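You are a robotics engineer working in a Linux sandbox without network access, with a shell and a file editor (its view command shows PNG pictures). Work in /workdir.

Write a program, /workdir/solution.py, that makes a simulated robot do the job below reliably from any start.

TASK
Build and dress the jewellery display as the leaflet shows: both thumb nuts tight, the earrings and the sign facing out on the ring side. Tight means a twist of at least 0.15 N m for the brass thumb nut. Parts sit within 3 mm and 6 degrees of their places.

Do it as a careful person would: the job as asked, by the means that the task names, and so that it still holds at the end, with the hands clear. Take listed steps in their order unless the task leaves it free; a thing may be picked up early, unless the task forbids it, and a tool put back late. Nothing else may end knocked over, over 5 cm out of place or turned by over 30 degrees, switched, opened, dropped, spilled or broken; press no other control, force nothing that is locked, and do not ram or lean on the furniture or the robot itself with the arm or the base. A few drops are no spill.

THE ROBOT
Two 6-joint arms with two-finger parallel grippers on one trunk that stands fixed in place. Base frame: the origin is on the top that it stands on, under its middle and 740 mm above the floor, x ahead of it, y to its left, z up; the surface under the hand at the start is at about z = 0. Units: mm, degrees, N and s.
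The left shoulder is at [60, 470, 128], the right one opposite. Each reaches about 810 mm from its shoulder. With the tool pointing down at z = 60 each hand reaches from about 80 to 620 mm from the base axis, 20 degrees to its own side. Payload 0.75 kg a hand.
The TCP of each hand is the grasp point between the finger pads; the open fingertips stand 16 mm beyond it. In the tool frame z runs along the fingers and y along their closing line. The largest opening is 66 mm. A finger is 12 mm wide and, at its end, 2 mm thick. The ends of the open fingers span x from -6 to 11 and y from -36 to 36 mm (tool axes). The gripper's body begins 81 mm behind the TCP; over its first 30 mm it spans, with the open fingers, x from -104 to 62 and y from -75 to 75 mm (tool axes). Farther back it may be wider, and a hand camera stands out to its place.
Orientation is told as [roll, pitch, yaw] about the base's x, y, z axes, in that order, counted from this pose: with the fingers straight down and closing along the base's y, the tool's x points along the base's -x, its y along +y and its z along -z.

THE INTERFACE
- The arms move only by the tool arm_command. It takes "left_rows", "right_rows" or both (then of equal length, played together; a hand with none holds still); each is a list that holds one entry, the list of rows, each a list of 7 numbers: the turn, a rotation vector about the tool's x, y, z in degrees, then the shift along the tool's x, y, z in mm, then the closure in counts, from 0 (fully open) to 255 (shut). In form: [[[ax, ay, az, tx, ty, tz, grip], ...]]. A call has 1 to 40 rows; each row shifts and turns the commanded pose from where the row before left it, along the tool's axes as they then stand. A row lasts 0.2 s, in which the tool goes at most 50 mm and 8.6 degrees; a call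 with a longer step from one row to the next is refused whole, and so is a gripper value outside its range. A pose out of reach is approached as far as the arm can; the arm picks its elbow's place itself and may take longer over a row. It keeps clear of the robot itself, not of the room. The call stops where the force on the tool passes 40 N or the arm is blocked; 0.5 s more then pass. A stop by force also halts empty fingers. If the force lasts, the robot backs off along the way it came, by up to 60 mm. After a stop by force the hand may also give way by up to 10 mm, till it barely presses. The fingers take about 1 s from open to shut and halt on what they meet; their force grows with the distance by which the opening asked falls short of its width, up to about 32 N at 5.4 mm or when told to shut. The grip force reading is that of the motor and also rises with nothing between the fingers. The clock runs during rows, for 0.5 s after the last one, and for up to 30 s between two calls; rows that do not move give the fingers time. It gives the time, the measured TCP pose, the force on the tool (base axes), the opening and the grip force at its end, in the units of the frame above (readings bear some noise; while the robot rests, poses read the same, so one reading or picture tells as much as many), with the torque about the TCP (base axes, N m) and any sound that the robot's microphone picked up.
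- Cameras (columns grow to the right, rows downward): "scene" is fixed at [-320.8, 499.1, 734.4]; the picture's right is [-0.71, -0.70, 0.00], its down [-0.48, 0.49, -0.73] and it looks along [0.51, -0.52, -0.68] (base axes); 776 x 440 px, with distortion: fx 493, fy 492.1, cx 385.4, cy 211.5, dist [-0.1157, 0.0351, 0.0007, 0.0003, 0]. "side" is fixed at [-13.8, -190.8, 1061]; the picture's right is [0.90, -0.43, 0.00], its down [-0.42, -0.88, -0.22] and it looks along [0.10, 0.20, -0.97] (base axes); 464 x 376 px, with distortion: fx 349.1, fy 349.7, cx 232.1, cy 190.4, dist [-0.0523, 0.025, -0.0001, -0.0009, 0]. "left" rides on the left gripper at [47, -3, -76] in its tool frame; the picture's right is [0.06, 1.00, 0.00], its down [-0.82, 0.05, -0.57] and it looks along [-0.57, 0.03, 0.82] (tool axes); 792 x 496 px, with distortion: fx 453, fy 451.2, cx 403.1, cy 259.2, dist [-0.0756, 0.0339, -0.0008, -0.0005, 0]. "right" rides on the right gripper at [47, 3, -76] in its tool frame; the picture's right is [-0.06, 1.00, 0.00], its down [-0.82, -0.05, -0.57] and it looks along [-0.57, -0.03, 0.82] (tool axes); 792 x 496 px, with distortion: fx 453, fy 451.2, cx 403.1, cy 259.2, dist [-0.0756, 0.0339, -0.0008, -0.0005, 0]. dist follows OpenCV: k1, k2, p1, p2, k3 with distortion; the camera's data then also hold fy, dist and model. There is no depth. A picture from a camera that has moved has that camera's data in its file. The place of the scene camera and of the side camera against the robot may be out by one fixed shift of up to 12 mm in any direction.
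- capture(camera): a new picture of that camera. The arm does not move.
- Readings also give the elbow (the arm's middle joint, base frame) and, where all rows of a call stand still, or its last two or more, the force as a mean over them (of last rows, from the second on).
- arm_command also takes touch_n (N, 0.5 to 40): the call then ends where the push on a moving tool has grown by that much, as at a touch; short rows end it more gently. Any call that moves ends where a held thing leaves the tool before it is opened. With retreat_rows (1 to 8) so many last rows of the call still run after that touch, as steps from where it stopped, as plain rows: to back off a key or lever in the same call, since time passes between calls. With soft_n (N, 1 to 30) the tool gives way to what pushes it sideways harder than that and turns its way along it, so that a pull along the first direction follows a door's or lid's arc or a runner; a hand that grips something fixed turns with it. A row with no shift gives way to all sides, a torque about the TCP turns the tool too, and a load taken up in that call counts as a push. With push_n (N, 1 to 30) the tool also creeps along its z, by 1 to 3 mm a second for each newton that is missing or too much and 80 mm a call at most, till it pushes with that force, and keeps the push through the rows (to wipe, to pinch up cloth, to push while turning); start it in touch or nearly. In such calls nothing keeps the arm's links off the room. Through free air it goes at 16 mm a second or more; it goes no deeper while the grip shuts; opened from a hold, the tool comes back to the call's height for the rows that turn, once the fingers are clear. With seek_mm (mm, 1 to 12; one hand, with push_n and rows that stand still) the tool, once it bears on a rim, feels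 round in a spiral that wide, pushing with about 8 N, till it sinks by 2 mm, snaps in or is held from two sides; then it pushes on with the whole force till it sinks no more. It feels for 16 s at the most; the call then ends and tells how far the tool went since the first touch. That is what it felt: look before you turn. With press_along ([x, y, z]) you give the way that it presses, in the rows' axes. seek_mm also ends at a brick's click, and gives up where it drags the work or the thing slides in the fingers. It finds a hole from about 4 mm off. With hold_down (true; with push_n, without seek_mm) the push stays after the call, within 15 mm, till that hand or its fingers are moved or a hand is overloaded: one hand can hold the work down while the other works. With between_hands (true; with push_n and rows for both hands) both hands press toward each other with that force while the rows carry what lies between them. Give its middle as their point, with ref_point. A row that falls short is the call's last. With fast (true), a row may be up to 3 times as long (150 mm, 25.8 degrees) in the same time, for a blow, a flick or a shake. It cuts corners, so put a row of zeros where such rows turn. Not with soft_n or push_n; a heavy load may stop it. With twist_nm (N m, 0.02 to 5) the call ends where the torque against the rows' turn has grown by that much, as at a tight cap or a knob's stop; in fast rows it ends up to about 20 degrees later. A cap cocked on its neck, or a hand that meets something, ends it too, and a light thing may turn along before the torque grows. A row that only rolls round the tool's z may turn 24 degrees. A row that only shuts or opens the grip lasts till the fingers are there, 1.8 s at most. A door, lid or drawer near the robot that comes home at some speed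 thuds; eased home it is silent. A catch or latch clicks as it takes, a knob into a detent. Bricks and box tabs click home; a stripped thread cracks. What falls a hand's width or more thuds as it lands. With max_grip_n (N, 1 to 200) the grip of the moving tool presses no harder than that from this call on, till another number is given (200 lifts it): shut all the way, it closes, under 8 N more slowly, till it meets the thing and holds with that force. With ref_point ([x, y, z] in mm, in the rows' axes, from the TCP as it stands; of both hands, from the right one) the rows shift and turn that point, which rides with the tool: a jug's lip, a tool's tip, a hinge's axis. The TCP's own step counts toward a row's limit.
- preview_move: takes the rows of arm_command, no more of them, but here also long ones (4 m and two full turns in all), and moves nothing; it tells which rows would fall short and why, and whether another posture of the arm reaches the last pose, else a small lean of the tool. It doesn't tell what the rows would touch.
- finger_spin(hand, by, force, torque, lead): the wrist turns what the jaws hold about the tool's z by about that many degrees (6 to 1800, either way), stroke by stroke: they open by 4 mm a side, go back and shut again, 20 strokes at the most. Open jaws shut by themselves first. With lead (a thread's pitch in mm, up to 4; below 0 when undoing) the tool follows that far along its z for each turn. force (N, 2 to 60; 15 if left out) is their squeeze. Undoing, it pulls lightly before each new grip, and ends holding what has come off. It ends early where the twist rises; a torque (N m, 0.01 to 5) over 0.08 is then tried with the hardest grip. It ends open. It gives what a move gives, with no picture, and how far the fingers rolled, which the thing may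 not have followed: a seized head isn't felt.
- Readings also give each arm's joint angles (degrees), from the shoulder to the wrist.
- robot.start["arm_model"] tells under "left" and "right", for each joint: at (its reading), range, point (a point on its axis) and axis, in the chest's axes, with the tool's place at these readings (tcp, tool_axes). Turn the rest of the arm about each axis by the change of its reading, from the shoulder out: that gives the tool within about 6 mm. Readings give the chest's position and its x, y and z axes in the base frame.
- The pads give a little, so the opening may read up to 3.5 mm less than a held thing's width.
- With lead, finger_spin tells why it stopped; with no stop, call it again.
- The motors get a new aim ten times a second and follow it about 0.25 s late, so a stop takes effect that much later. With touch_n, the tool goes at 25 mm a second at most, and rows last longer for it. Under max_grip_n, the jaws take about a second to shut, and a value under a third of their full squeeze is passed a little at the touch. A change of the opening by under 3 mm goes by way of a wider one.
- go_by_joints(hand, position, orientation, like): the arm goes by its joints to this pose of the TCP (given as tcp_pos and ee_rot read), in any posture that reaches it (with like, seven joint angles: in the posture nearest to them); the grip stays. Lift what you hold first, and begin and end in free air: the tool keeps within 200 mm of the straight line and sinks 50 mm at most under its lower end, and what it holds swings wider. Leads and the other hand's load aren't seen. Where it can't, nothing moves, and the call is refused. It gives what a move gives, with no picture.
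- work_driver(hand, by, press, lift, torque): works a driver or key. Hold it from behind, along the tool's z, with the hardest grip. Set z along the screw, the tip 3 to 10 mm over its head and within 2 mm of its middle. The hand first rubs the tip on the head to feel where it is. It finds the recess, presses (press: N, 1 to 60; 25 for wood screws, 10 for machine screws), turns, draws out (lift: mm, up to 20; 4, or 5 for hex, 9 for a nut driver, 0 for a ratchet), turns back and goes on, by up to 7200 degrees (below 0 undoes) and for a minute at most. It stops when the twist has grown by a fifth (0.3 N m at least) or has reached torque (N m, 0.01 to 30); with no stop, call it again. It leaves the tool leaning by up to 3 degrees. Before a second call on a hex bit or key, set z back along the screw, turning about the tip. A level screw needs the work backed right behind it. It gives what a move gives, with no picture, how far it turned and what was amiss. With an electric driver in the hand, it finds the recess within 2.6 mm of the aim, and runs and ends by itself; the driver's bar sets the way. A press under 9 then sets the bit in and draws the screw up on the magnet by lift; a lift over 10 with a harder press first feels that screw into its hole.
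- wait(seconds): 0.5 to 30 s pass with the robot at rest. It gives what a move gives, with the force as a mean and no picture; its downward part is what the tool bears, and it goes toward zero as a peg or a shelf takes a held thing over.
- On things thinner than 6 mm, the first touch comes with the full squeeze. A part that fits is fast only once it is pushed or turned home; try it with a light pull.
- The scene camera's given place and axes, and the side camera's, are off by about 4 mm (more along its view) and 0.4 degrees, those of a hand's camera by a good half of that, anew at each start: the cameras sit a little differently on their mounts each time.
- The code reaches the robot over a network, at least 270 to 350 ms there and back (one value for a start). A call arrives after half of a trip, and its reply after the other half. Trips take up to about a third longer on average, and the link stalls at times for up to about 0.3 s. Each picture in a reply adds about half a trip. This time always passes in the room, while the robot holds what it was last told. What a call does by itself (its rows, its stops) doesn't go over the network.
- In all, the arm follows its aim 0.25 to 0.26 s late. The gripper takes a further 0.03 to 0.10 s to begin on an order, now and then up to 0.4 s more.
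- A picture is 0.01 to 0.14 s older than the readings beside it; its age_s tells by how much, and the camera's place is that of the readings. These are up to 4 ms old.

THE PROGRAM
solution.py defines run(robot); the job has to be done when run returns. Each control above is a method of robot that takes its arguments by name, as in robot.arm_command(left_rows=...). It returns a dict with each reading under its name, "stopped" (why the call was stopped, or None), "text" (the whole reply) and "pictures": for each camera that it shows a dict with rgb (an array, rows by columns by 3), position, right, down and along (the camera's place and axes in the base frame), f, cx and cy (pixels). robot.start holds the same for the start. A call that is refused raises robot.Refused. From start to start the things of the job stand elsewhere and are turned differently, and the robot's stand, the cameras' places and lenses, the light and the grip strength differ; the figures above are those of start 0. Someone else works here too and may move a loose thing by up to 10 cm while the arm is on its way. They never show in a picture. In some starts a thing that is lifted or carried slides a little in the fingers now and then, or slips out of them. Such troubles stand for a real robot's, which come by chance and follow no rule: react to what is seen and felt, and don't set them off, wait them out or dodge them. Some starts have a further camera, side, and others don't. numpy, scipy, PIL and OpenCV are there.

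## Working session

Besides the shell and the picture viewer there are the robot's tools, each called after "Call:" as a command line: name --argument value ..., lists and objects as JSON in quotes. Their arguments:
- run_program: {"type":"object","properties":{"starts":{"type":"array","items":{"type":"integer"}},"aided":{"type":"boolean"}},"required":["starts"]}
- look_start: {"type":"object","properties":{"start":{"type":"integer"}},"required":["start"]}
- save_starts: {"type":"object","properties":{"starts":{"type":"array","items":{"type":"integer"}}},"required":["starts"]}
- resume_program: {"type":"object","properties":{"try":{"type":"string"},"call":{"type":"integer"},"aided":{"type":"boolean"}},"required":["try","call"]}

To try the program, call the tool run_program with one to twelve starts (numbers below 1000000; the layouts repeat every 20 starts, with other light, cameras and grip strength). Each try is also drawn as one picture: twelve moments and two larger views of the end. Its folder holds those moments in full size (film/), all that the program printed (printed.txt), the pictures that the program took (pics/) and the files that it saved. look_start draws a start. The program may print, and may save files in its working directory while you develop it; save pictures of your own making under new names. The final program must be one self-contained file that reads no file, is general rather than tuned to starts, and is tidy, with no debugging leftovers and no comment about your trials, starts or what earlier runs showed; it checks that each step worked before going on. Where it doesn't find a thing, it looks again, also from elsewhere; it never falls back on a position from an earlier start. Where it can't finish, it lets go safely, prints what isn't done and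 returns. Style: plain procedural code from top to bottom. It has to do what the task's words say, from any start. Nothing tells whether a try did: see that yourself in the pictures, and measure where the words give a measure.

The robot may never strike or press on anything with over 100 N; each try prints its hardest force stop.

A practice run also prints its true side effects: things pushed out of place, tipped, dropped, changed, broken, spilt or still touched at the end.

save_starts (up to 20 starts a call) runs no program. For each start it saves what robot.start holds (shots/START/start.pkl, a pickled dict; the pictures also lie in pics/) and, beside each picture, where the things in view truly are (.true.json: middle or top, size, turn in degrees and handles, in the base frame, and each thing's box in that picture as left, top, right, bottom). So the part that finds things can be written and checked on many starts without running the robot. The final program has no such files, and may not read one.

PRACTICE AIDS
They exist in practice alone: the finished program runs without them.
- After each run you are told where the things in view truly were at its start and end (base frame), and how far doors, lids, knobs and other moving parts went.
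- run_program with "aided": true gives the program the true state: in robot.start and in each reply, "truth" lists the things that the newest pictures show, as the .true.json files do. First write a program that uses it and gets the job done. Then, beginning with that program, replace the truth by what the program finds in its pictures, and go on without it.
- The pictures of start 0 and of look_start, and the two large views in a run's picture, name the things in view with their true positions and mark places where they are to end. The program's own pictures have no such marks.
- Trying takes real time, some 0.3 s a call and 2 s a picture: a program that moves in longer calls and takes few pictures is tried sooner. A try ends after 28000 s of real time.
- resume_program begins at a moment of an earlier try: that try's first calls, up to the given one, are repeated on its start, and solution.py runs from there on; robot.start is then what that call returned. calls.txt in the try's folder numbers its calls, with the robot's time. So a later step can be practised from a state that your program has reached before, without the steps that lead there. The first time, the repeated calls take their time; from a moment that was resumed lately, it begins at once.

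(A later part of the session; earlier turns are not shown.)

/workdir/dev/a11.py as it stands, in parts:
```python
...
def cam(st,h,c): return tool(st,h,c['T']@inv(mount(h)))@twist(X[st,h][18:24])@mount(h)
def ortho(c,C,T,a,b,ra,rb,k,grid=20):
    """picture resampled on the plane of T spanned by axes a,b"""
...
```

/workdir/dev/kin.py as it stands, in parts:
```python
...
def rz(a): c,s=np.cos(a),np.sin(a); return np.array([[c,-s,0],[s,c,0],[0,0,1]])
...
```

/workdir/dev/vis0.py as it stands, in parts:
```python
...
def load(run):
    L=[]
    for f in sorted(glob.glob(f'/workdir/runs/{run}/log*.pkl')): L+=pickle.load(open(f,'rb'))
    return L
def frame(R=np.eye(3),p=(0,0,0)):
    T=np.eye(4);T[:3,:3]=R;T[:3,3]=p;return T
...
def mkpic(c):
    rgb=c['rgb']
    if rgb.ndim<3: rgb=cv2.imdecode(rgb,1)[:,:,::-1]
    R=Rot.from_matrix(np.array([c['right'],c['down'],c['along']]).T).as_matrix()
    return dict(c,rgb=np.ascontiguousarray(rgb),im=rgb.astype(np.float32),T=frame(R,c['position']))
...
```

```bash
cd /workdir; ls; ls dev; cat dev/lib0.py dev/kin.py
```

```text
all.txt
crop.py
dev
lay.py
mont.py
pics
runs
shots
solution.py
start0
v
X.pkl
a1.py
a10.py
a11.py
a2.py
a3.py
a4.py
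a5.py
a6.py
a7.py
a8.py
a9.py
basetop.npy
cal.pkl
e1.py
e2.py
e3.py
e4.py
e5.py
kin.py
lib0.py
s1.py
s2.py
vis0.py
import numpy as np, cv2, pickle, time
from scipy.spatial.transform import Rotation as Rot
R0=np.diag([-1.,1,-1])
def rpy(r,p,y): return Rot.from_euler('xyz',[r,p,y],degrees=True).as_matrix()@R0
S={}
LOG=[]
def note(tag,r):
    S['last']=r
    d={k:v for k,v in r.items() if k!='pictures'}
    d['tag']=tag
    d['cmd']={h:(S[h][0].copy(),S[h][1].copy()) for h in('left','right')}
    d['pictures']={}
    for c,p in r.get('pictures',{}).items():
        q=dict(p); q['rgb']=cv2.imencode('.png',p['rgb'][:,:,::-1])[1]; d['pictures'][c]=q
    LOG.append(d)
    return r
def dump():
    for i in range(0,len(LOG),40): pickle.dump(LOG[i:i+40],open('log%03d.pkl'%(i//40),'wb'))
def init(robot):
    S['robot']=robot
    for h in('left','right'):
        S[h]=[np.array(robot.start[h+'_tcp_pos'],float),rpy(*robot.start[h+'_ee_rot']),0]
    note('start',robot.start)
def rows_to(h,p,R,grip,v=40,w=8):
    p0,Ra,g=S[h]
    rv=Rot.from_matrix(Ra.T@R).as_rotvec(degrees=True)
    n=int(max(1,np.ceil(np.linalg.norm(p-p0)/v),np.ceil(np.linalg.norm(rv)/w)))
    rows=[];Rc=Ra
    for i in range(n):
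        rows.append([*map(float,rv/n),*map(float,Rc.T@(p-p0)/n),grip])
        Rc=Rc@Rot.from_rotvec(rv/n,degrees=True).as_matrix()
    return rows
def move(h,p,R=None,grip=None,v=40,w=8,still=1,**kw):
    p=np.array(p,float)
    if R is None:R=S[h][1]
    if grip is None: grip=S[h][2]
    rows=rows_to(h,p,R,grip,v,w)+[[0]*6+[grip]]*still
    S[h]=[p,R,grip]
    for i in range(0,len(rows),40):
        r=note('move '+h,S['robot'].arm_command(**{h+'_rows':[rows[i:i+40]]},**kw))
    Rm=rpy(*r[h+'_ee_rot'])
    if r['stopped'] or 'out of reach' in r['text']: print(h,'t',r['clock'],'cmd',p.round(1),'err',(np.array(r[h+'_tcp_pos'])-p).round(1),Rot.from_matrix(Rm@R.T).as_rotvec(degrees=True).round(1),'F',r[h+'_wrist_force'],'w',r[h+'_width'],'q',r[h+'_joint angles'],r['stopped'],list(r['pictures']))
    return r
def snap(c,tag=''):
    return note('snap '+c+' '+tag,S['robot'].capture(camera=c))
import numpy as np
from scipy.spatial.transform import Rotation as Rot
SIDE={'left':1.,'right':-1.}
def rx(a): c,s=np.cos(a),np.sin(a); return np.array([[1,0,0],[0,c,-s],[0,s,c]])
def ry(a): c,s=np.cos(a),np.sin(a); return np.array([[c,0,s],[0,1,0],[-s,0,c]])
def rz(a): c,s=np.cos(a),np.sin(a); return np.array([[c,-s,0],[s,c,0],[0,0,1]])
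TOOL=199.75
def fk(h,q,full=False):
    """q rad, own convention: yaw, shoulder, elbow, forearm roll, wrist pitch, tool roll"""
    sh=np.array([60,470*SIDE[h],128.])
    R1=rz(q[0]);R2=R1@ry(q[1]);e=sh+R2@[59.5,0,300];R3=R2@ry(q[2]);w=e+R3@[0,0,300]
    R4=R3@rz(q[3]);R5=R4@ry(q[4]);R6=R5@rz(q[5]);p=w+R6[:,2]*TOOL
    if full: return p,R6,[sh,sh,e,w,w,w],[R1[:,2],R1[:,1],R1[:,1],R3[:,2],R4[:,1],R5[:,2]]
    return p,R6
def ik(h,p,R):
    sh=np.array([60,470*SIDE[h],128.]);w=p-R[:,2]*TOOL-sh
    a=np.hypot(59.5,300);b=300;d=np.linalg.norm(w);off=np.arctan2(59.5,300)
    c=(d*d-a*a-b*b)/(2*a*b)
    if abs(c)>1:return None
    bend=np.arccos(c)
    q0=np.arctan2(w[1],w[0]);q1=np.arctan2(np.hypot(w[0],w[1]),w[2])-np.arctan2(b*np.sin(bend),a+b*c)-off;q2=bend+off
    M=(rz(q0)@ry(q1+q2)).T@R
    return np.array([q0,q1,q2,np.arctan2(M[1,2],M[0,2]),np.arccos(np.clip(M[2,2],-1,1)),np.arctan2(M[2,1],-M[2,0])])
```

```bash
cd /workdir; cat dev/vis0.py dev/a11.py; sed -n 1,80p dev/a5.py; cat dev/a2.py | head -30; cat lay.py mont.py crop.py
```

```text
import numpy as np,cv2,pickle,glob
from scipy.spatial.transform import Rotation as Rot
np.set_printoptions(suppress=True,linewidth=200,precision=2)
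def load(run):
    L=[]
    for f in sorted(glob.glob(f'/workdir/runs/{run}/log*.pkl')): L+=pickle.load(open(f,'rb'))
    return L
def frame(R=np.eye(3),p=(0,0,0)):
    T=np.eye(4);T[:3,:3]=R;T[:3,3]=p;return T
def rz(a): c,s=np.cos(a),np.sin(a); return np.array([[c,-s,0],[s,c,0],[0,0,1]])
inv=np.linalg.inv
def app(T,P): return np.asarray(P,float)@T[:3,:3].T+T[:3,3]
def mkpic(c):
    rgb=c['rgb']
    if rgb.ndim<3: rgb=cv2.imdecode(rgb,1)[:,:,::-1]
    R=Rot.from_matrix(np.array([c['right'],c['down'],c['along']]).T).as_matrix()
    return dict(c,rgb=np.ascontiguousarray(rgb),im=rgb.astype(np.float32),T=frame(R,c['position']))
def proj(c,Pc):
    x=Pc[...,0]/Pc[...,2];y=Pc[...,1]/Pc[...,2];k1,k2,p1,p2,k3=c['dist'];r=np.minimum(x*x+y*y,2)
    g=1+k1*r+k2*r*r
    return np.stack([c['f']*(x*g+2*p1*x*y+p2*(r+2*x*x))+c['cx'],c['fy']*(y*g+p1*(r+2*y*y)+2*p2*x*y)+c['cy']],-1)
def rays(c,uv):
    K=np.array([[c['f'],0,c['cx']],[0,c['fy'],c['cy']],[0,0,1]])
    n=cv2.undistortPoints(np.asarray(uv,float).reshape(-1,1,2),K,np.array(c['dist'],float)).reshape(-1,2)
    return np.c_[n,np.ones(len(n))]
def samp(im,uv):
    return cv2.remap(im,uv[...,0].astype(np.float32),uv[...,1].astype(np.float32),cv2.INTER_LINEAR,borderMode=cv2.BORDER_REPLICATE)
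def box_edges(lo,hi,eye,step):
    lo=np.array(lo,float);hi=np.array(hi,float);P=[];D=[];O=[];K=[]
    for a in range(3):
        b,c=(a+1)%3,(a+2)%3
        for sb in(-1,1):
            for sc in(-1,1):
                vb=hi[b] if sb>0 else lo[b];vc=hi[c] if sc>0 else lo[c]
                fb=(eye[b]-vb)*sb>0;fc=(eye[c]-vc)*sc>0
                if fb==fc: continue
                n=max(2,int((hi[a]-lo[a])/step))
                p=np.zeros((n,3));p[:,a]=lo[a]+(np.arange(n)+.5)/n*(hi[a]-lo[a]);p[:,b]=vb;p[:,c]=vc
                d=np.zeros((n,3));d[:,a]=1;o=np.zeros((n,3));o[:,b]=sb;o[:,c]=sc
                P.append(p);D.append(d);O.append(o)
    return np.vstack(P),np.vstack(D),np.vstack(O)
def twist(x): return frame(Rot.from_rotvec(x[3:],degrees=True).as_matrix(),x[:3])
def untwist(T): return np.r_[T[:3,3],Rot.from_matrix(T[:3,:3]).as_rotvec(degrees=True)]
from a2 import *
X=pickle.load(open('X.pkl','rb'))
def tool(st,h,T):
    q=ik(h,T[:3,3],T[:3,:3])+np.radians(X[st,h][:6]);p,R=fk(h,q);return frame(R,p)
def cam(st,h,c): return tool(st,h,c['T']@inv(mount(h)))@twist(X[st,h][18:24])@mount(h)
def ortho(c,C,T,a,b,ra,rb,k,grid=20):
    """picture resampled on the plane of T spanned by axes a,b"""
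    ga,gb=np.meshgrid(np.arange(*ra,1/k),np.arange(*rb,np.sign(rb[1]-rb[0])/k));P=np.zeros(ga.shape+(3,));P[...,a]=ga;P[...,b]=gb
    im=samp(c['rgb'],proj(c,app(inv(C)@T,P)))[:,:,::-1];im=(255*(im/255)**.6).astype(np.uint8).copy()
    o=im.copy()
    for v in range(-300,300,grid):
        x=int((v-ra[0])*k);y=int((v-rb[0])*k*np.sign(rb[1]-rb[0]))
        cv2.line(o,(x,0),(x,3000),(0,0,255),1);cv2.line(o,(0,y),(3000,y),(0,0,255),1)
    im=cv2.addWeighted(im,.7,o,.3,0)
    for v in range(-300,300,grid):
        x=int((v-ra[0])*k);y=int((v-rb[0])*k*np.sign(rb[1]-rb[0]))
        cv2.putText(im,str(v),(x,12),0,.35,(0,255,255));cv2.putText(im,str(v),(0,y),0,.35,(0,255,255))
    return im
if __name__=='__main__':
    L=load('007_start25');ims=[]
    idx=[i for i,d in enumerate(L) if i and 'right' in d['pictures']]
    for i,a in zip([idx[k] for k in(0,1,3,4)],(1,0,1,1)):
        c=mkpic(L[i]['pictures']['right']);r=L[i-1]
        T=tool('start25','left',frame(rpy(*r['left_ee_rot']),r['left_tcp_pos']))
        ims.append(ortho(c,cam('start25','right',c),T,a,2,(-140,120),(-200,30),3));print(inv(T)@cam('start25','right',c)[:,3])
    cv2.imwrite('../v/a.png',np.vstack([np.hstack(ims[:2]),np.hstack(ims[2:])]))
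from a3 import *
def run(O,use,verbose=False):
    h=O[0]['h'];D=[]
    for o in O:
        Tr,q=qof(o);pr=o['prev'];qp=ik(h,np.array(pr[h+'_tcp_pos']),rpy(*pr[h+'_ee_rot']))
        D.append((q,grav(h,q),np.clip(np.degrees(q-qp)/2,-1,1),o))
    N=50
    def res(x):
        r=[]
        B=O[0]['B']@twist(np.array([x[24],x[25],0,0,0,x[26]]))
        for q,g,d,o in D:
            qq=q+np.radians(x[:6]+x[6:12]*g+x[12:18]*d+x[27:33]*np.tanh(g/.03)+x[33:39]*(q-[-SIDE[h],.3,1.2,0,1.5,0]))
            p,R=fk(h,qq);Tm=frame(R,p)@twist(x[18:24])
            Tm=frame(p=[60,470*SIDE[h],0])@twist(x[39:45])@frame(p=[-60,-470*SIDE[h],0])@Tm
            P,uv,n=o['E'];P=P*[1+x[45]/270,1+x[46]/124,1+x[47]/26]
            c=dict(o['c']);c['f']*=1+x[49]/100;c['fy']*=1+x[49]/100
            r.append(((proj(c,app(inv(Tm@mount(h))@B,P))-uv)*n).sum(1)+x[48])
        return r
    sd=np.r_[[4]*6,[2 if 'g' in use else 1e-4]*6,[1 if 'b' in use else 1e-4]*6,[2,2,2,.3,.3,.3],[.4,.4,.3],[1 if 's' in use else 1e-4]*6,[2 if 'k' in use else 1e-4]*6,np.array([3,3,3,1,1,1])*(1 if 'm' in use else 1e-4),1e-4,1e-4,3,.5,1 if 'f' in use else 1e-4]
    x=np.zeros(N);f=lambda x:np.concatenate(res(x))
    for it,sg in enumerate([20,5,1,.5,.5]):
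        r0=f(x);J=np.stack([(f(x+e*1e-4)-r0)*1e4 if s>2e-4 else r0*0 for e,s in zip(np.eye(N),sd)],1);dx=np.zeros(N)
        for k in range(8):
            w=1/(1+((r0+J@dx)/sg)**2)
            dx=-np.linalg.solve(J.T@(J*w[:,None])+np.diag(sd**-2.),J.T@(w*r0)+x/sd**2)
        x=x+dx
    r=res(x)
    print(use,'med px',np.median(np.abs(f(x))).round(3),'off',x[:6],'mount',x[18:24],'B',x[24:27],'dims',x[45:])
    for k,sl in dict(g=slice(6,12),b=slice(12,18),s=slice(27,33),k=slice(33,39),m=slice(39,45)).items():
        if k in use: print('     ',k,x[sl])
    if verbose: print(np.array([np.median(np.abs(a)) for a in r]))
    return x
if __name__=='__main__':
  for rn,h in[('004_start14','left'),('004_start14','right'),('004_start25','left'),('004_start0','left')]:
    O=[o for o in out if (o['run'],o['h'])==(rn,h)]
    print(rn,h)
    for use in['','g','gbsf']: run(O,use,verbose=(use=='g'))
from vis0 import *
from kin import fk,ik,SIDE
from lib0 import rpy
from scipy.optimize import least_squares
out=pickle.load(open('cal.pkl','rb'))
def mount(h):
    s=SIDE[h]
    R=np.array([[.06*s,.9982,0],[-.817,.049*s,-.5746],[-.5736,.0345*s,.8184]]).T
    return frame(Rot.from_matrix(R).as_matrix(),[47.2,-3*s,-75.9])
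def qof(o):
    h=o['h'];T=o['c']['T']@inv(mount(h));return T,ik(h,T[:3,3],T[:3,:3])
if __name__=='__main__':
  for run,h in[('004_start14','left'),('004_start14','right')]:
    print(run,h)
    for o in out:
        if (o['run'],o['h'])!=(run,h): continue
        Tr,q=qof(o);Tt=o['B']@inv(o['T'])@inv(mount(h))
        print(np.degrees(q).round(0),'world',(Tt[:3,3]-Tr[:3,3]).round(1),Rot.from_matrix(Tt[:3,:3]@Tr[:3,:3].T).as_rotvec(degrees=True).round(1),'tool',untwist(inv(Tr)@Tt).round(1))
import json,glob,numpy as np,cv2
def truth(s):
    T={}
    for f in glob.glob(f'shots/{s}/pics/*.true.json'):
        for t in json.load(open(f))['things']:
            T[(t['name'],tuple(t['centre']))]=t
    return [T[k] for k in sorted(T)]
if __name__=='__main__':
    ims=[]
    col={'jade':(0,160,0),'amber':(0,160,255),'ameth':(160,0,160),'cone':(120,120,120),'nut':(0,200,200),'post':(0,0,255),'base':(30,60,120),'shelf':(30,60,120),'turq':(200,200,0),'carn':(0,0,200),'lapis':(255,0,0),'sign':(0,0,0)}
    for s in range(20):
        im=np.full((260,400,3),255,np.uint8); k=0.38
        P=lambda x,y:(int(200-y*k),int(245-x*k))
        for t in truth(s):
            c=[v for n,v in col.items() if n in t['name']][0]
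            a=np.radians(t['yaw']);u=np.array([np.cos(a),np.sin(a)]);v=np.array([-u[1],u[0]]);C=np.array(t['centre'][:2])
            pts=[P(*(C+u*i*t['size'][0]/2+v*j*t['size'][1]/2)) for i,j in[(1,1),(1,-1),(-1,-1),(-1,1)]]
            if t['size'][0] in(25,26): cv2.circle(im,P(*C),5,c,-1)
            else: cv2.polylines(im,[np.array(pts)],True,c,2)
            if 'base' in t['name']: cv2.line(im,P(*C),P(*(C-v*60)),c,2)
        for y in(470,0,-470): cv2.circle(im,P(60 if y else 0,y),10,(0,0,0),1)
        cv2.putText(im,str(s),(5,20),0,.7,(0,0,0),2); cv2.rectangle(im,(0,0),(399,259),(0,0,0))
        ims.append(im)
    cv2.imwrite('v/lay.png',np.vstack([np.hstack(ims[i:i+4]) for i in range(0,20,4)]))
import sys,cv2,numpy as np
# usage: mont.py out cols scale rot files...
out,cols,sc,rot=sys.argv[1],int(sys.argv[2]),float(sys.argv[3]),int(sys.argv[4])
ims=[]
for f in sys.argv[5:]:
    im=cv2.imread(f)
    if rot: im=im[::-1,::-1].copy()
    im=cv2.resize(im,(int(792*sc),int(496*sc)),interpolation=cv2.INTER_AREA if sc<1 else cv2.INTER_CUBIC)
    cv2.putText(im,f.split('/')[-1],(5,15),0,.5,(0,255,255),1); ims.append(im)
while len(ims)%cols: ims.append(ims[0]*0)
cv2.imwrite(out,np.vstack([np.hstack(ims[i:i+cols]) for i in range(0,len(ims),cols)]))
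import sys,cv2,numpy as np
# usage: crop.py out cols size zoom file:x:y ...   (x,y in the 180-turned picture)
out,cols,n,z=sys.argv[1],int(sys.argv[2]),int(sys.argv[3]),float(sys.argv[4])
ims=[]
for a in sys.argv[5:]:
    f,x,y=a.split(':');im=cv2.imread(f)[::-1,::-1].copy()
    c=cv2.getRectSubPix(im,(n,n),(int(x)-.5,int(y)-.5));ims.append(cv2.resize(c,None,fx=z,fy=z,interpolation=cv2.INTER_NEAREST))
while len(ims)%cols: ims.append(ims[0]*0)
cv2.imwrite(out,np.vstack([np.hstack(ims[i:i+cols]) for i in range(0,len(ims),cols)]))
```

```bash
cd /workdir; ls runs runs/* | head -80; du -sh runs shots v; ls v; cat dev/a10.py; cat dev/e3.py; grep -A18 -m1 '' all.txt | head -30
```

```text
runs:
002_start11
003_start0
004_start0
004_start14
004_start25
005_start0
006_start25
007_start25

runs/002_start11:
pics

runs/003_start0:
calls.txt
film
film.png
log000.pkl
pics
printed.txt
solution.py

runs/004_start0:
calls.txt
film
film.png
log000.pkl
log001.pkl
log002.pkl
log003.pkl
pics
printed.txt
solution.py

runs/004_start14:
calls.txt
film
film.png
log000.pkl
log001.pkl
log002.pkl
log003.pkl
pics
printed.txt
solution.py

runs/004_start25:
calls.txt
film
film.png
log000.pkl
log001.pkl
log002.pkl
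log003.pkl
pics
printed.txt
solution.py

runs/005_start0:
calls.txt
film
film.png
log000.pkl
log001.pkl
log002.pkl
log003.pkl
pics
printed.txt
solution.py

runs/006_start25:
calls.txt
film
film.png
log000.pkl
log001.pkl
pics
printed.txt
solution.py

280M	runs
106M	shots
13M	v
a.png
b.png
lay.png
sc0.png
sc1.png
sc2.png
sc3.png
from a5 import *
X={}
for rn,h in[('004_start25','left'),('004_start25','right'),('004_start0','left'),('004_start0','right'),('004_start14','left'),('004_start14','right')]:
    X[rn[4:],h]=run([o for o in out if (o['run'],o['h'])==(rn,h)],'')
pickle.dump(X,open('X.pkl','wb'))
def jm(h,q,**kw):
    p,R=fk(h,q); return move(h,p,R,**kw)
def view(h,c,yaw,tilt,back,z):
    R=rpy(0,-tilt,yaw);d=np.array([np.cos(np.radians(yaw)),np.sin(np.radians(yaw)),0])
    p=np.array([c[0],c[1],z])-d*back
    move(h,[*S[h][0][:2],max(170,S[h][0][2])]);move(h,[*p[:2],170],R);move(h,p,R,v=25,still=4);snap(h)
def run(robot):
    init(robot)
    try:
        move('right',[330,-300,230],rpy(0,0,20))
        h='left'
        move(h,[330,60,150],rpy(0,0,-50),still=5)
        q0=ik(h,S[h][0],S[h][1])
        LOG[-1]['tag']='A'
        for k in range(5): note('w',robot.wait(seconds=1+k))
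        for a in list(np.arange(.2,1.7,.2))+list(np.arange(1.4,-1.7,-.2))+list(np.arange(-1.4,1.01,.2)):
            jm(h,q0+np.radians(a)*np.array([1,1,-1,1,1,1]),still=0)
        for k in range(4): note('w',robot.wait(seconds=1+k))
        jm(h,q0+np.radians(-2)*np.array([1,1,-1,1,1,1]),still=0)
        for k in range(4): note('w',robot.wait(seconds=.5+k))
        LOG[-1]['tag']='B'
        snap(h)
        for yaw,p in((-100,[330,60,200]),(0,[330,40,180]),(-50,[290,20,150])): move(h,p,rpy(0,8,yaw),still=4);snap(h)
        view(h,[452,305],-10,25,25,40)
        view(h,[452,305],-10,0,0,45)
        view(h,[331,302],-20,25,10,25)
        view(h,[331,302],-20,0,0,25)
        view(h,[340,192],-22,25,10,105)
        view(h,[340,192],-22,0,0,90)
        view(h,[195,80],-90,0,0,50)
        view(h,[195,0],-90,0,0,50)
        view(h,[195,10],0,0,0,130)
        view(h,[95,-6],-90,25,15,45)
        move(h,[95,20,200]);move(h,[300,300,220],rpy(0,0,-30))
        h='right'
        for yaw,p in((100,[330,-40,200]),(0,[330,-40,180]),(50,[290,0,150])): move(h,p,rpy(0,8,yaw),still=4);snap(h)
        view(h,[241,-291],0,0,0,75)
        view(h,[241,-291],0,20,-20,95)
        view(h,[241,-376],0,0,-10,65)
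        view(h,[241,-330],0,-15,-30,140)
        view(h,[241,-291],90,0,-20,110)
    finally: dump()
--- 0 ['scene', 'right', 'left', 'side'] [374.9, 183.5, 216.2] [322.8, -141.6, 216.2] [-0.2, 0.0, 128.1] [60.0, 470.0, -48.0] [60.0, -470.0, -48.0]
   scene [-320.8  499.1  734.4] [ 0.5114 -0.523  -0.6818] 493.0 (440, 776, 3)
   side [ -13.8 -190.8 1061. ] [ 0.0959  0.2031 -0.9745] 349.1 (376, 464, 3)
   453.0 (496, 792, 3) [-0.0756  0.0339 -0.0008 -0.0005  0.    ]
     amber ring [110.0, 149.0, 5.0] [25.0, 25.0, 9.0] -56.0 0
     amethyst ring [126.0, 332.0, 5.0] [25.0, 25.0, 9.0] 100.0 0
     brass thumb nut [17.0, -293.0, 8.0] [25.0, 25.0, 17.0] -147.0 0
     brass thumb nut [95.0, -6.0, 8.0] [25.0, 25.0, 17.0] 79.0 0
     carnelian earring card [241.0, -291.0, 41.0] [46.0, 6.0, 66.0] -89.0 6
     display base [301.0, 7.0, 13.0] [270.0, 124.0, 26.0] -87.0 0
     jade ring [331.0, 302.0, 5.0] [25.0, 25.0, 9.0] 113.0 0
     lapis earring card [171.0, -292.0, 41.0] [46.0, 6.0, 66.0] -89.0 6
     ring cone [67.0, 201.0, 27.0] [26.0, 26.0, 54.0] 112.0 0
     ring cone [277.0, 214.0, 27.0] [26.0, 26.0, 54.0] -17.0 0
     ring cone [452.0, 305.0, 27.0] [26.0, 26.0, 54.0] -19.0 0
     slotted shelf [195.0, 10.0, 8.0] [260.0, 36.0, 16.0] -90.0 0
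     small sign [241.0, -376.0, 31.0] [70.0, 3.0, 46.0] -89.0 0
     square post [340.0, 192.0, 60.0] [20.0, 20.0, 119.0] -112.0 0
     square post [401.0, -83.0, 60.0] [20.0, 20.0, 119.0] -86.0 0
```

View /workdir/start0/pics/000_scene.png

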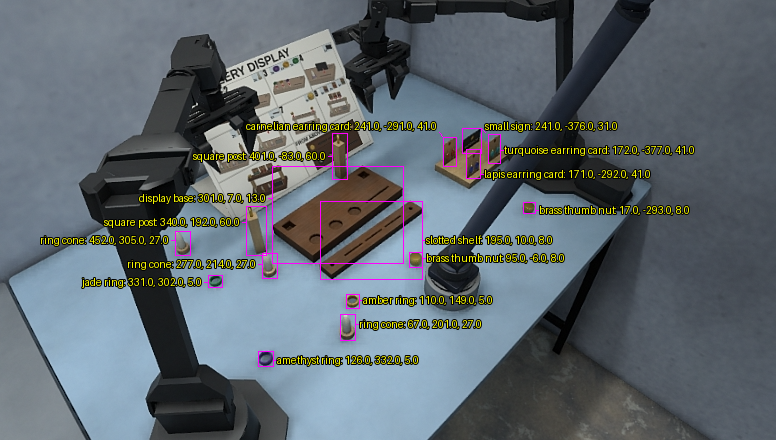

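```bash
cd /workdir; ls runs/005_start0/pics | grep png | tr '\n' ' '; python mont.py v/a.png 4 0.5 1 $(ls runs/005_start0/pics/*.png | grep -v 000_ | tail -20)
```

```text
000_left.png 000_right.png 000_scene.png 000_side.png 067_left.png 070_left.png 072_left.png 075_left.png 080_left.png 085_left.png 090_left.png 095_left.png 100_left.png 105_left.png 109_left.png 114_left.png 119_left.png 124_left.png 129_right.png 131_right.png 133_right.png 138_right.png 143_right.png 147_right.png 152_right.png 156_right.png 
```

View /workdir/v/a.png

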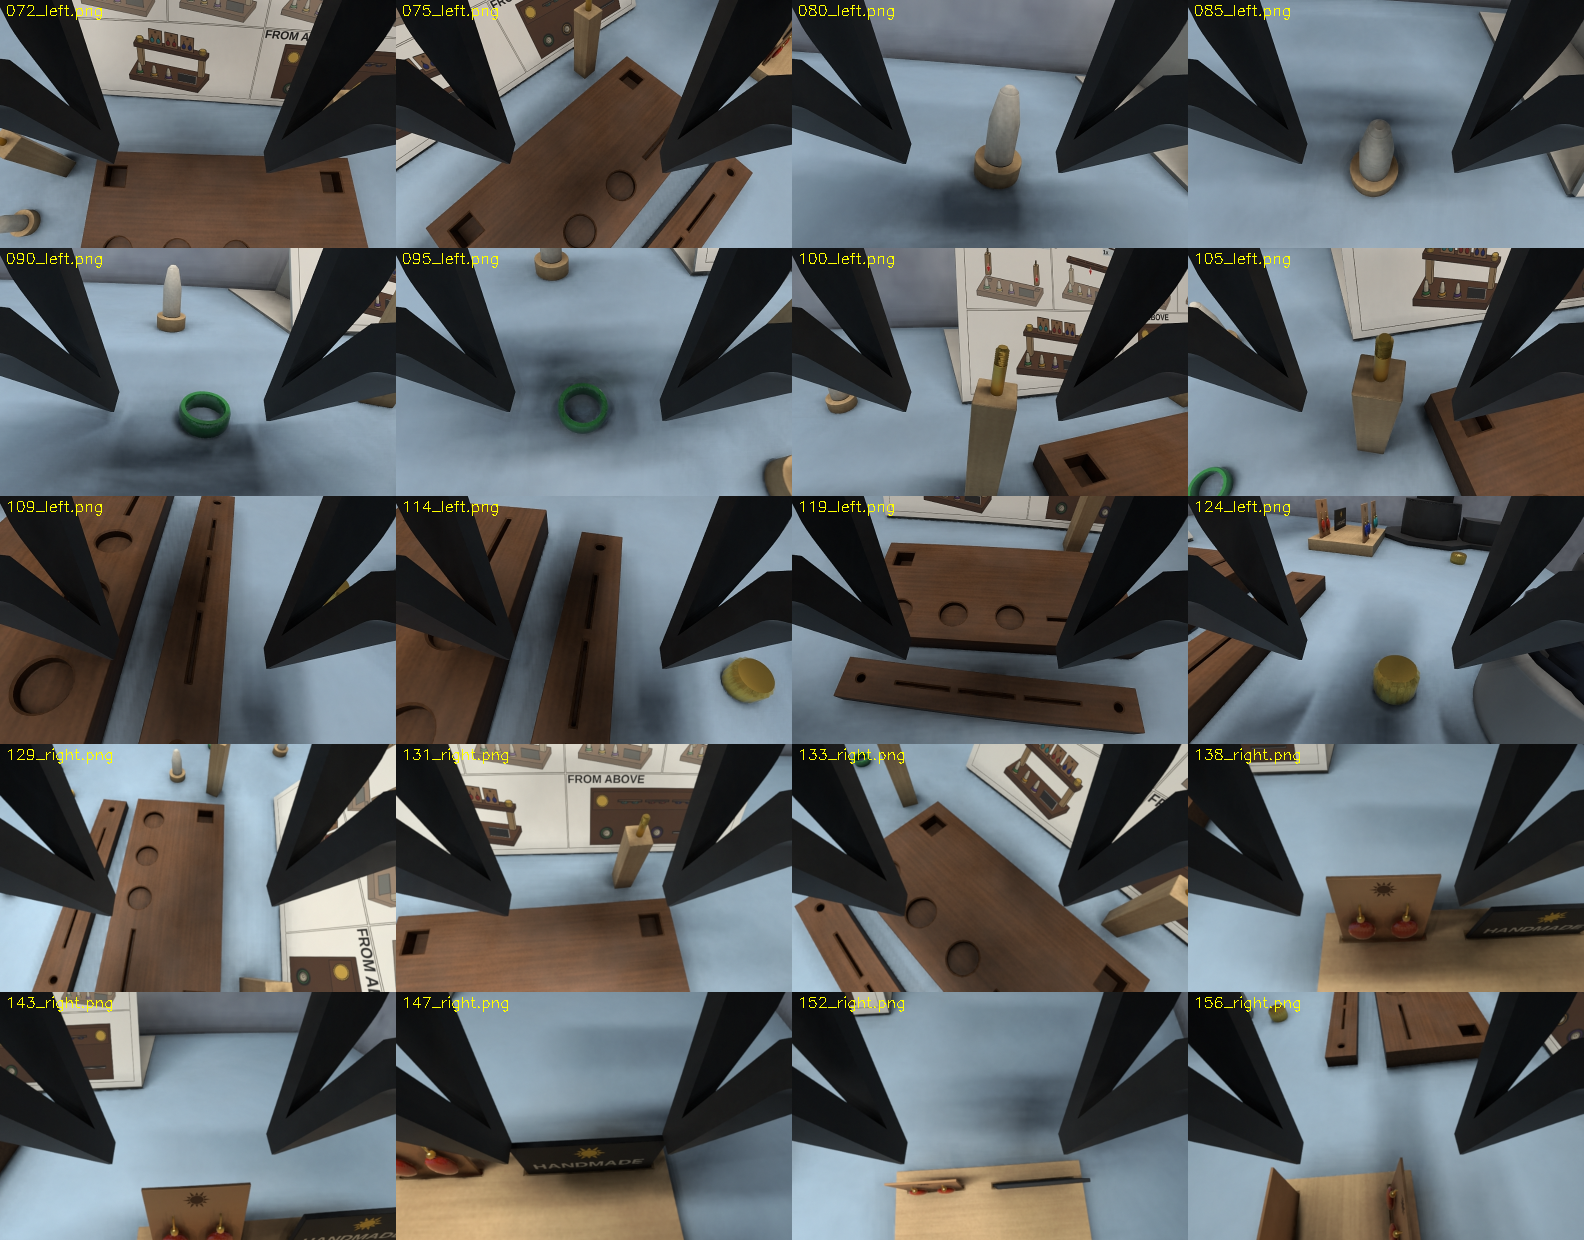

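```bash
cd /workdir/dev; cat > m1.py <<'E'
from a11 import *
L=load('005_start0')
P={}
for i,d in enumerate(L):
    for h in ('left','right'):
        if i and h in d['pictures']: P[i]=(h,mkpic(d['pictures'][h]))
print(list(P))
def side(i,c,ra,rb,k,yaw=None,grid=5):
    h,p=P[i];C=cam('start0',h,p)
    d=np.array(c[:2])-C[:2,3]
    a=np.arctan2(d[1],d[0])-np.pi/2 if yaw is None else np.radians(yaw)
    print(i,C[:3,3],np.hypot(*d))
    return ortho(p,C,frame(rz(a),[c[0],c[1],0]),0,2,ra,rb,k,grid)
def top(i,c,z,yaw,ra,rb,k,grid=10):
    h,p=P[i];C=cam('start0',h,p)
    return ortho(p,C,frame(rz(np.radians(yaw)),[c[0],c[1],z]),0,1,ra,rb,k,grid)
def hs(ims):
    H=max(i.shape[0] for i in ims);return np.hstack([np.pad(i,((0,H-i.shape[0]),(0,4),(0,0))) for i in ims])
def vs(ims):
    H=max(i.shape[1] for i in ims);return np.vstack([np.pad(i,((0,4),(0,H-i.shape[1]),(0,0))) for i in ims])
if __name__=='__main__':
  a=hs([side(90,[452,305],(-20,20),(62,-6),9),side(80,[452,305],(-20,20),(62,-6),9),side(100,[340,192],(-20,20),(135,67),9),side(124,[95,-6],(-20,20),(40,-20),9)])
  b=top(119,[195,10],16,-90,(-140,140),(25,-25),5.4)
  cv2.imwrite('../v/a.png',vs([a,b]))
E
python m1.py
```

```text
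[54, 56, 58, 60, 64, 68, 72, 76, 80, 84, 88, 92, 96, 100, 104, 106, 108, 112, 116, 120, 124, 128]Traceback (most recent call last):
  File "/workdir/dev/m1.py", line 22, in <module>
    a=hs([side(90,[452,305],(-20,20),(62,-6),9),side(80,[452,305],(-20,20),(62,-6),9),side(100,[340,192],(-20,20),(135,67),9),side(124,[95,-6],(-20,20),(40,-20),9)])
          ~~~~^^^^^^^^^^^^^^^^^^^^^^^^^^^^^^^^^
  File "/workdir/dev/m1.py", line 9, in side
    h,p=P[i];C=cam('start0',h,p)
        ~^^^
KeyError: 90
```

View /workdir/v/a.png

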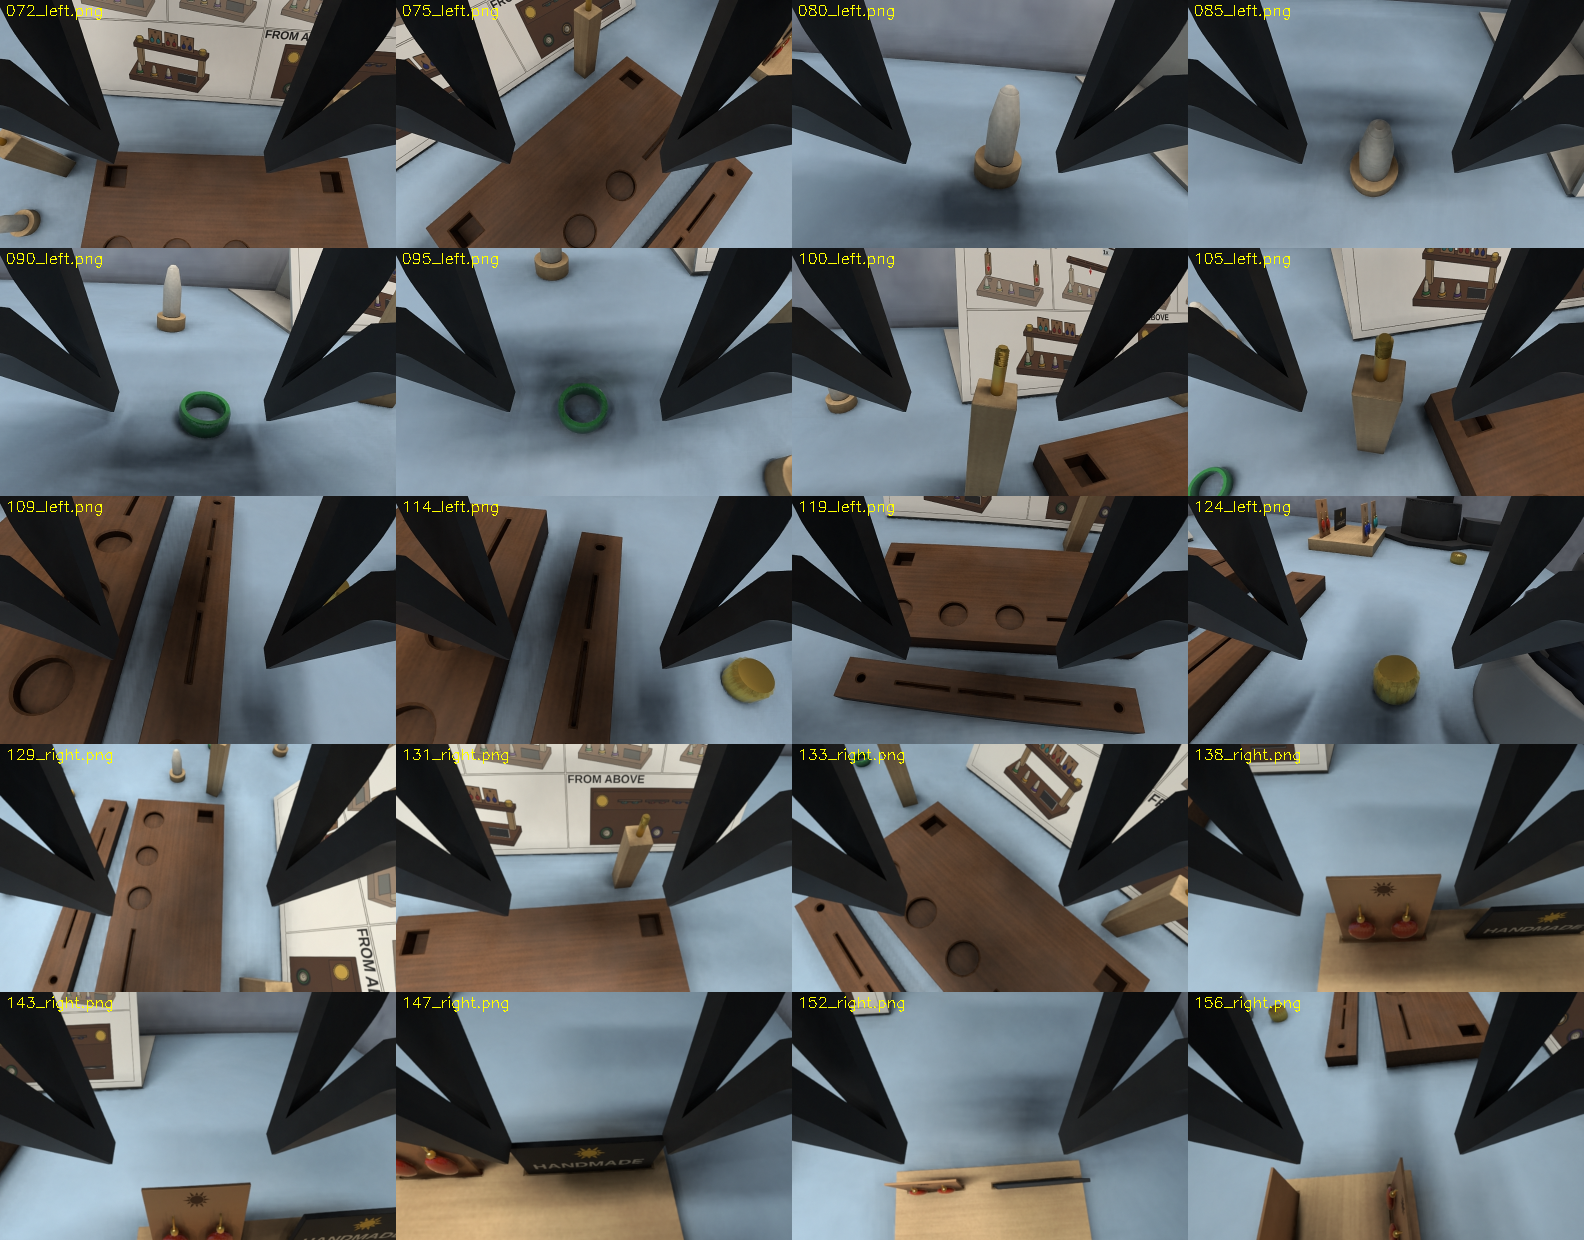

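```bash
cd /workdir/dev; sed -i 's/^print(list(P))/P=dict(zip([67,70,72,75,80,85,90,95,100,105,109,114,119,124,129,131,133,138,143,147,152,156],P.values()))/' m1.py; python m1.py
```

```text
90 [252.8  326.43  79.26] 200.34503368657147
80 [356.16 321.75  96.49] 97.28980459635942
100 [260.26 220.91 161.72] 84.81412017891472
124 [97.56 82.37 99.95] 88.40381663302554
```

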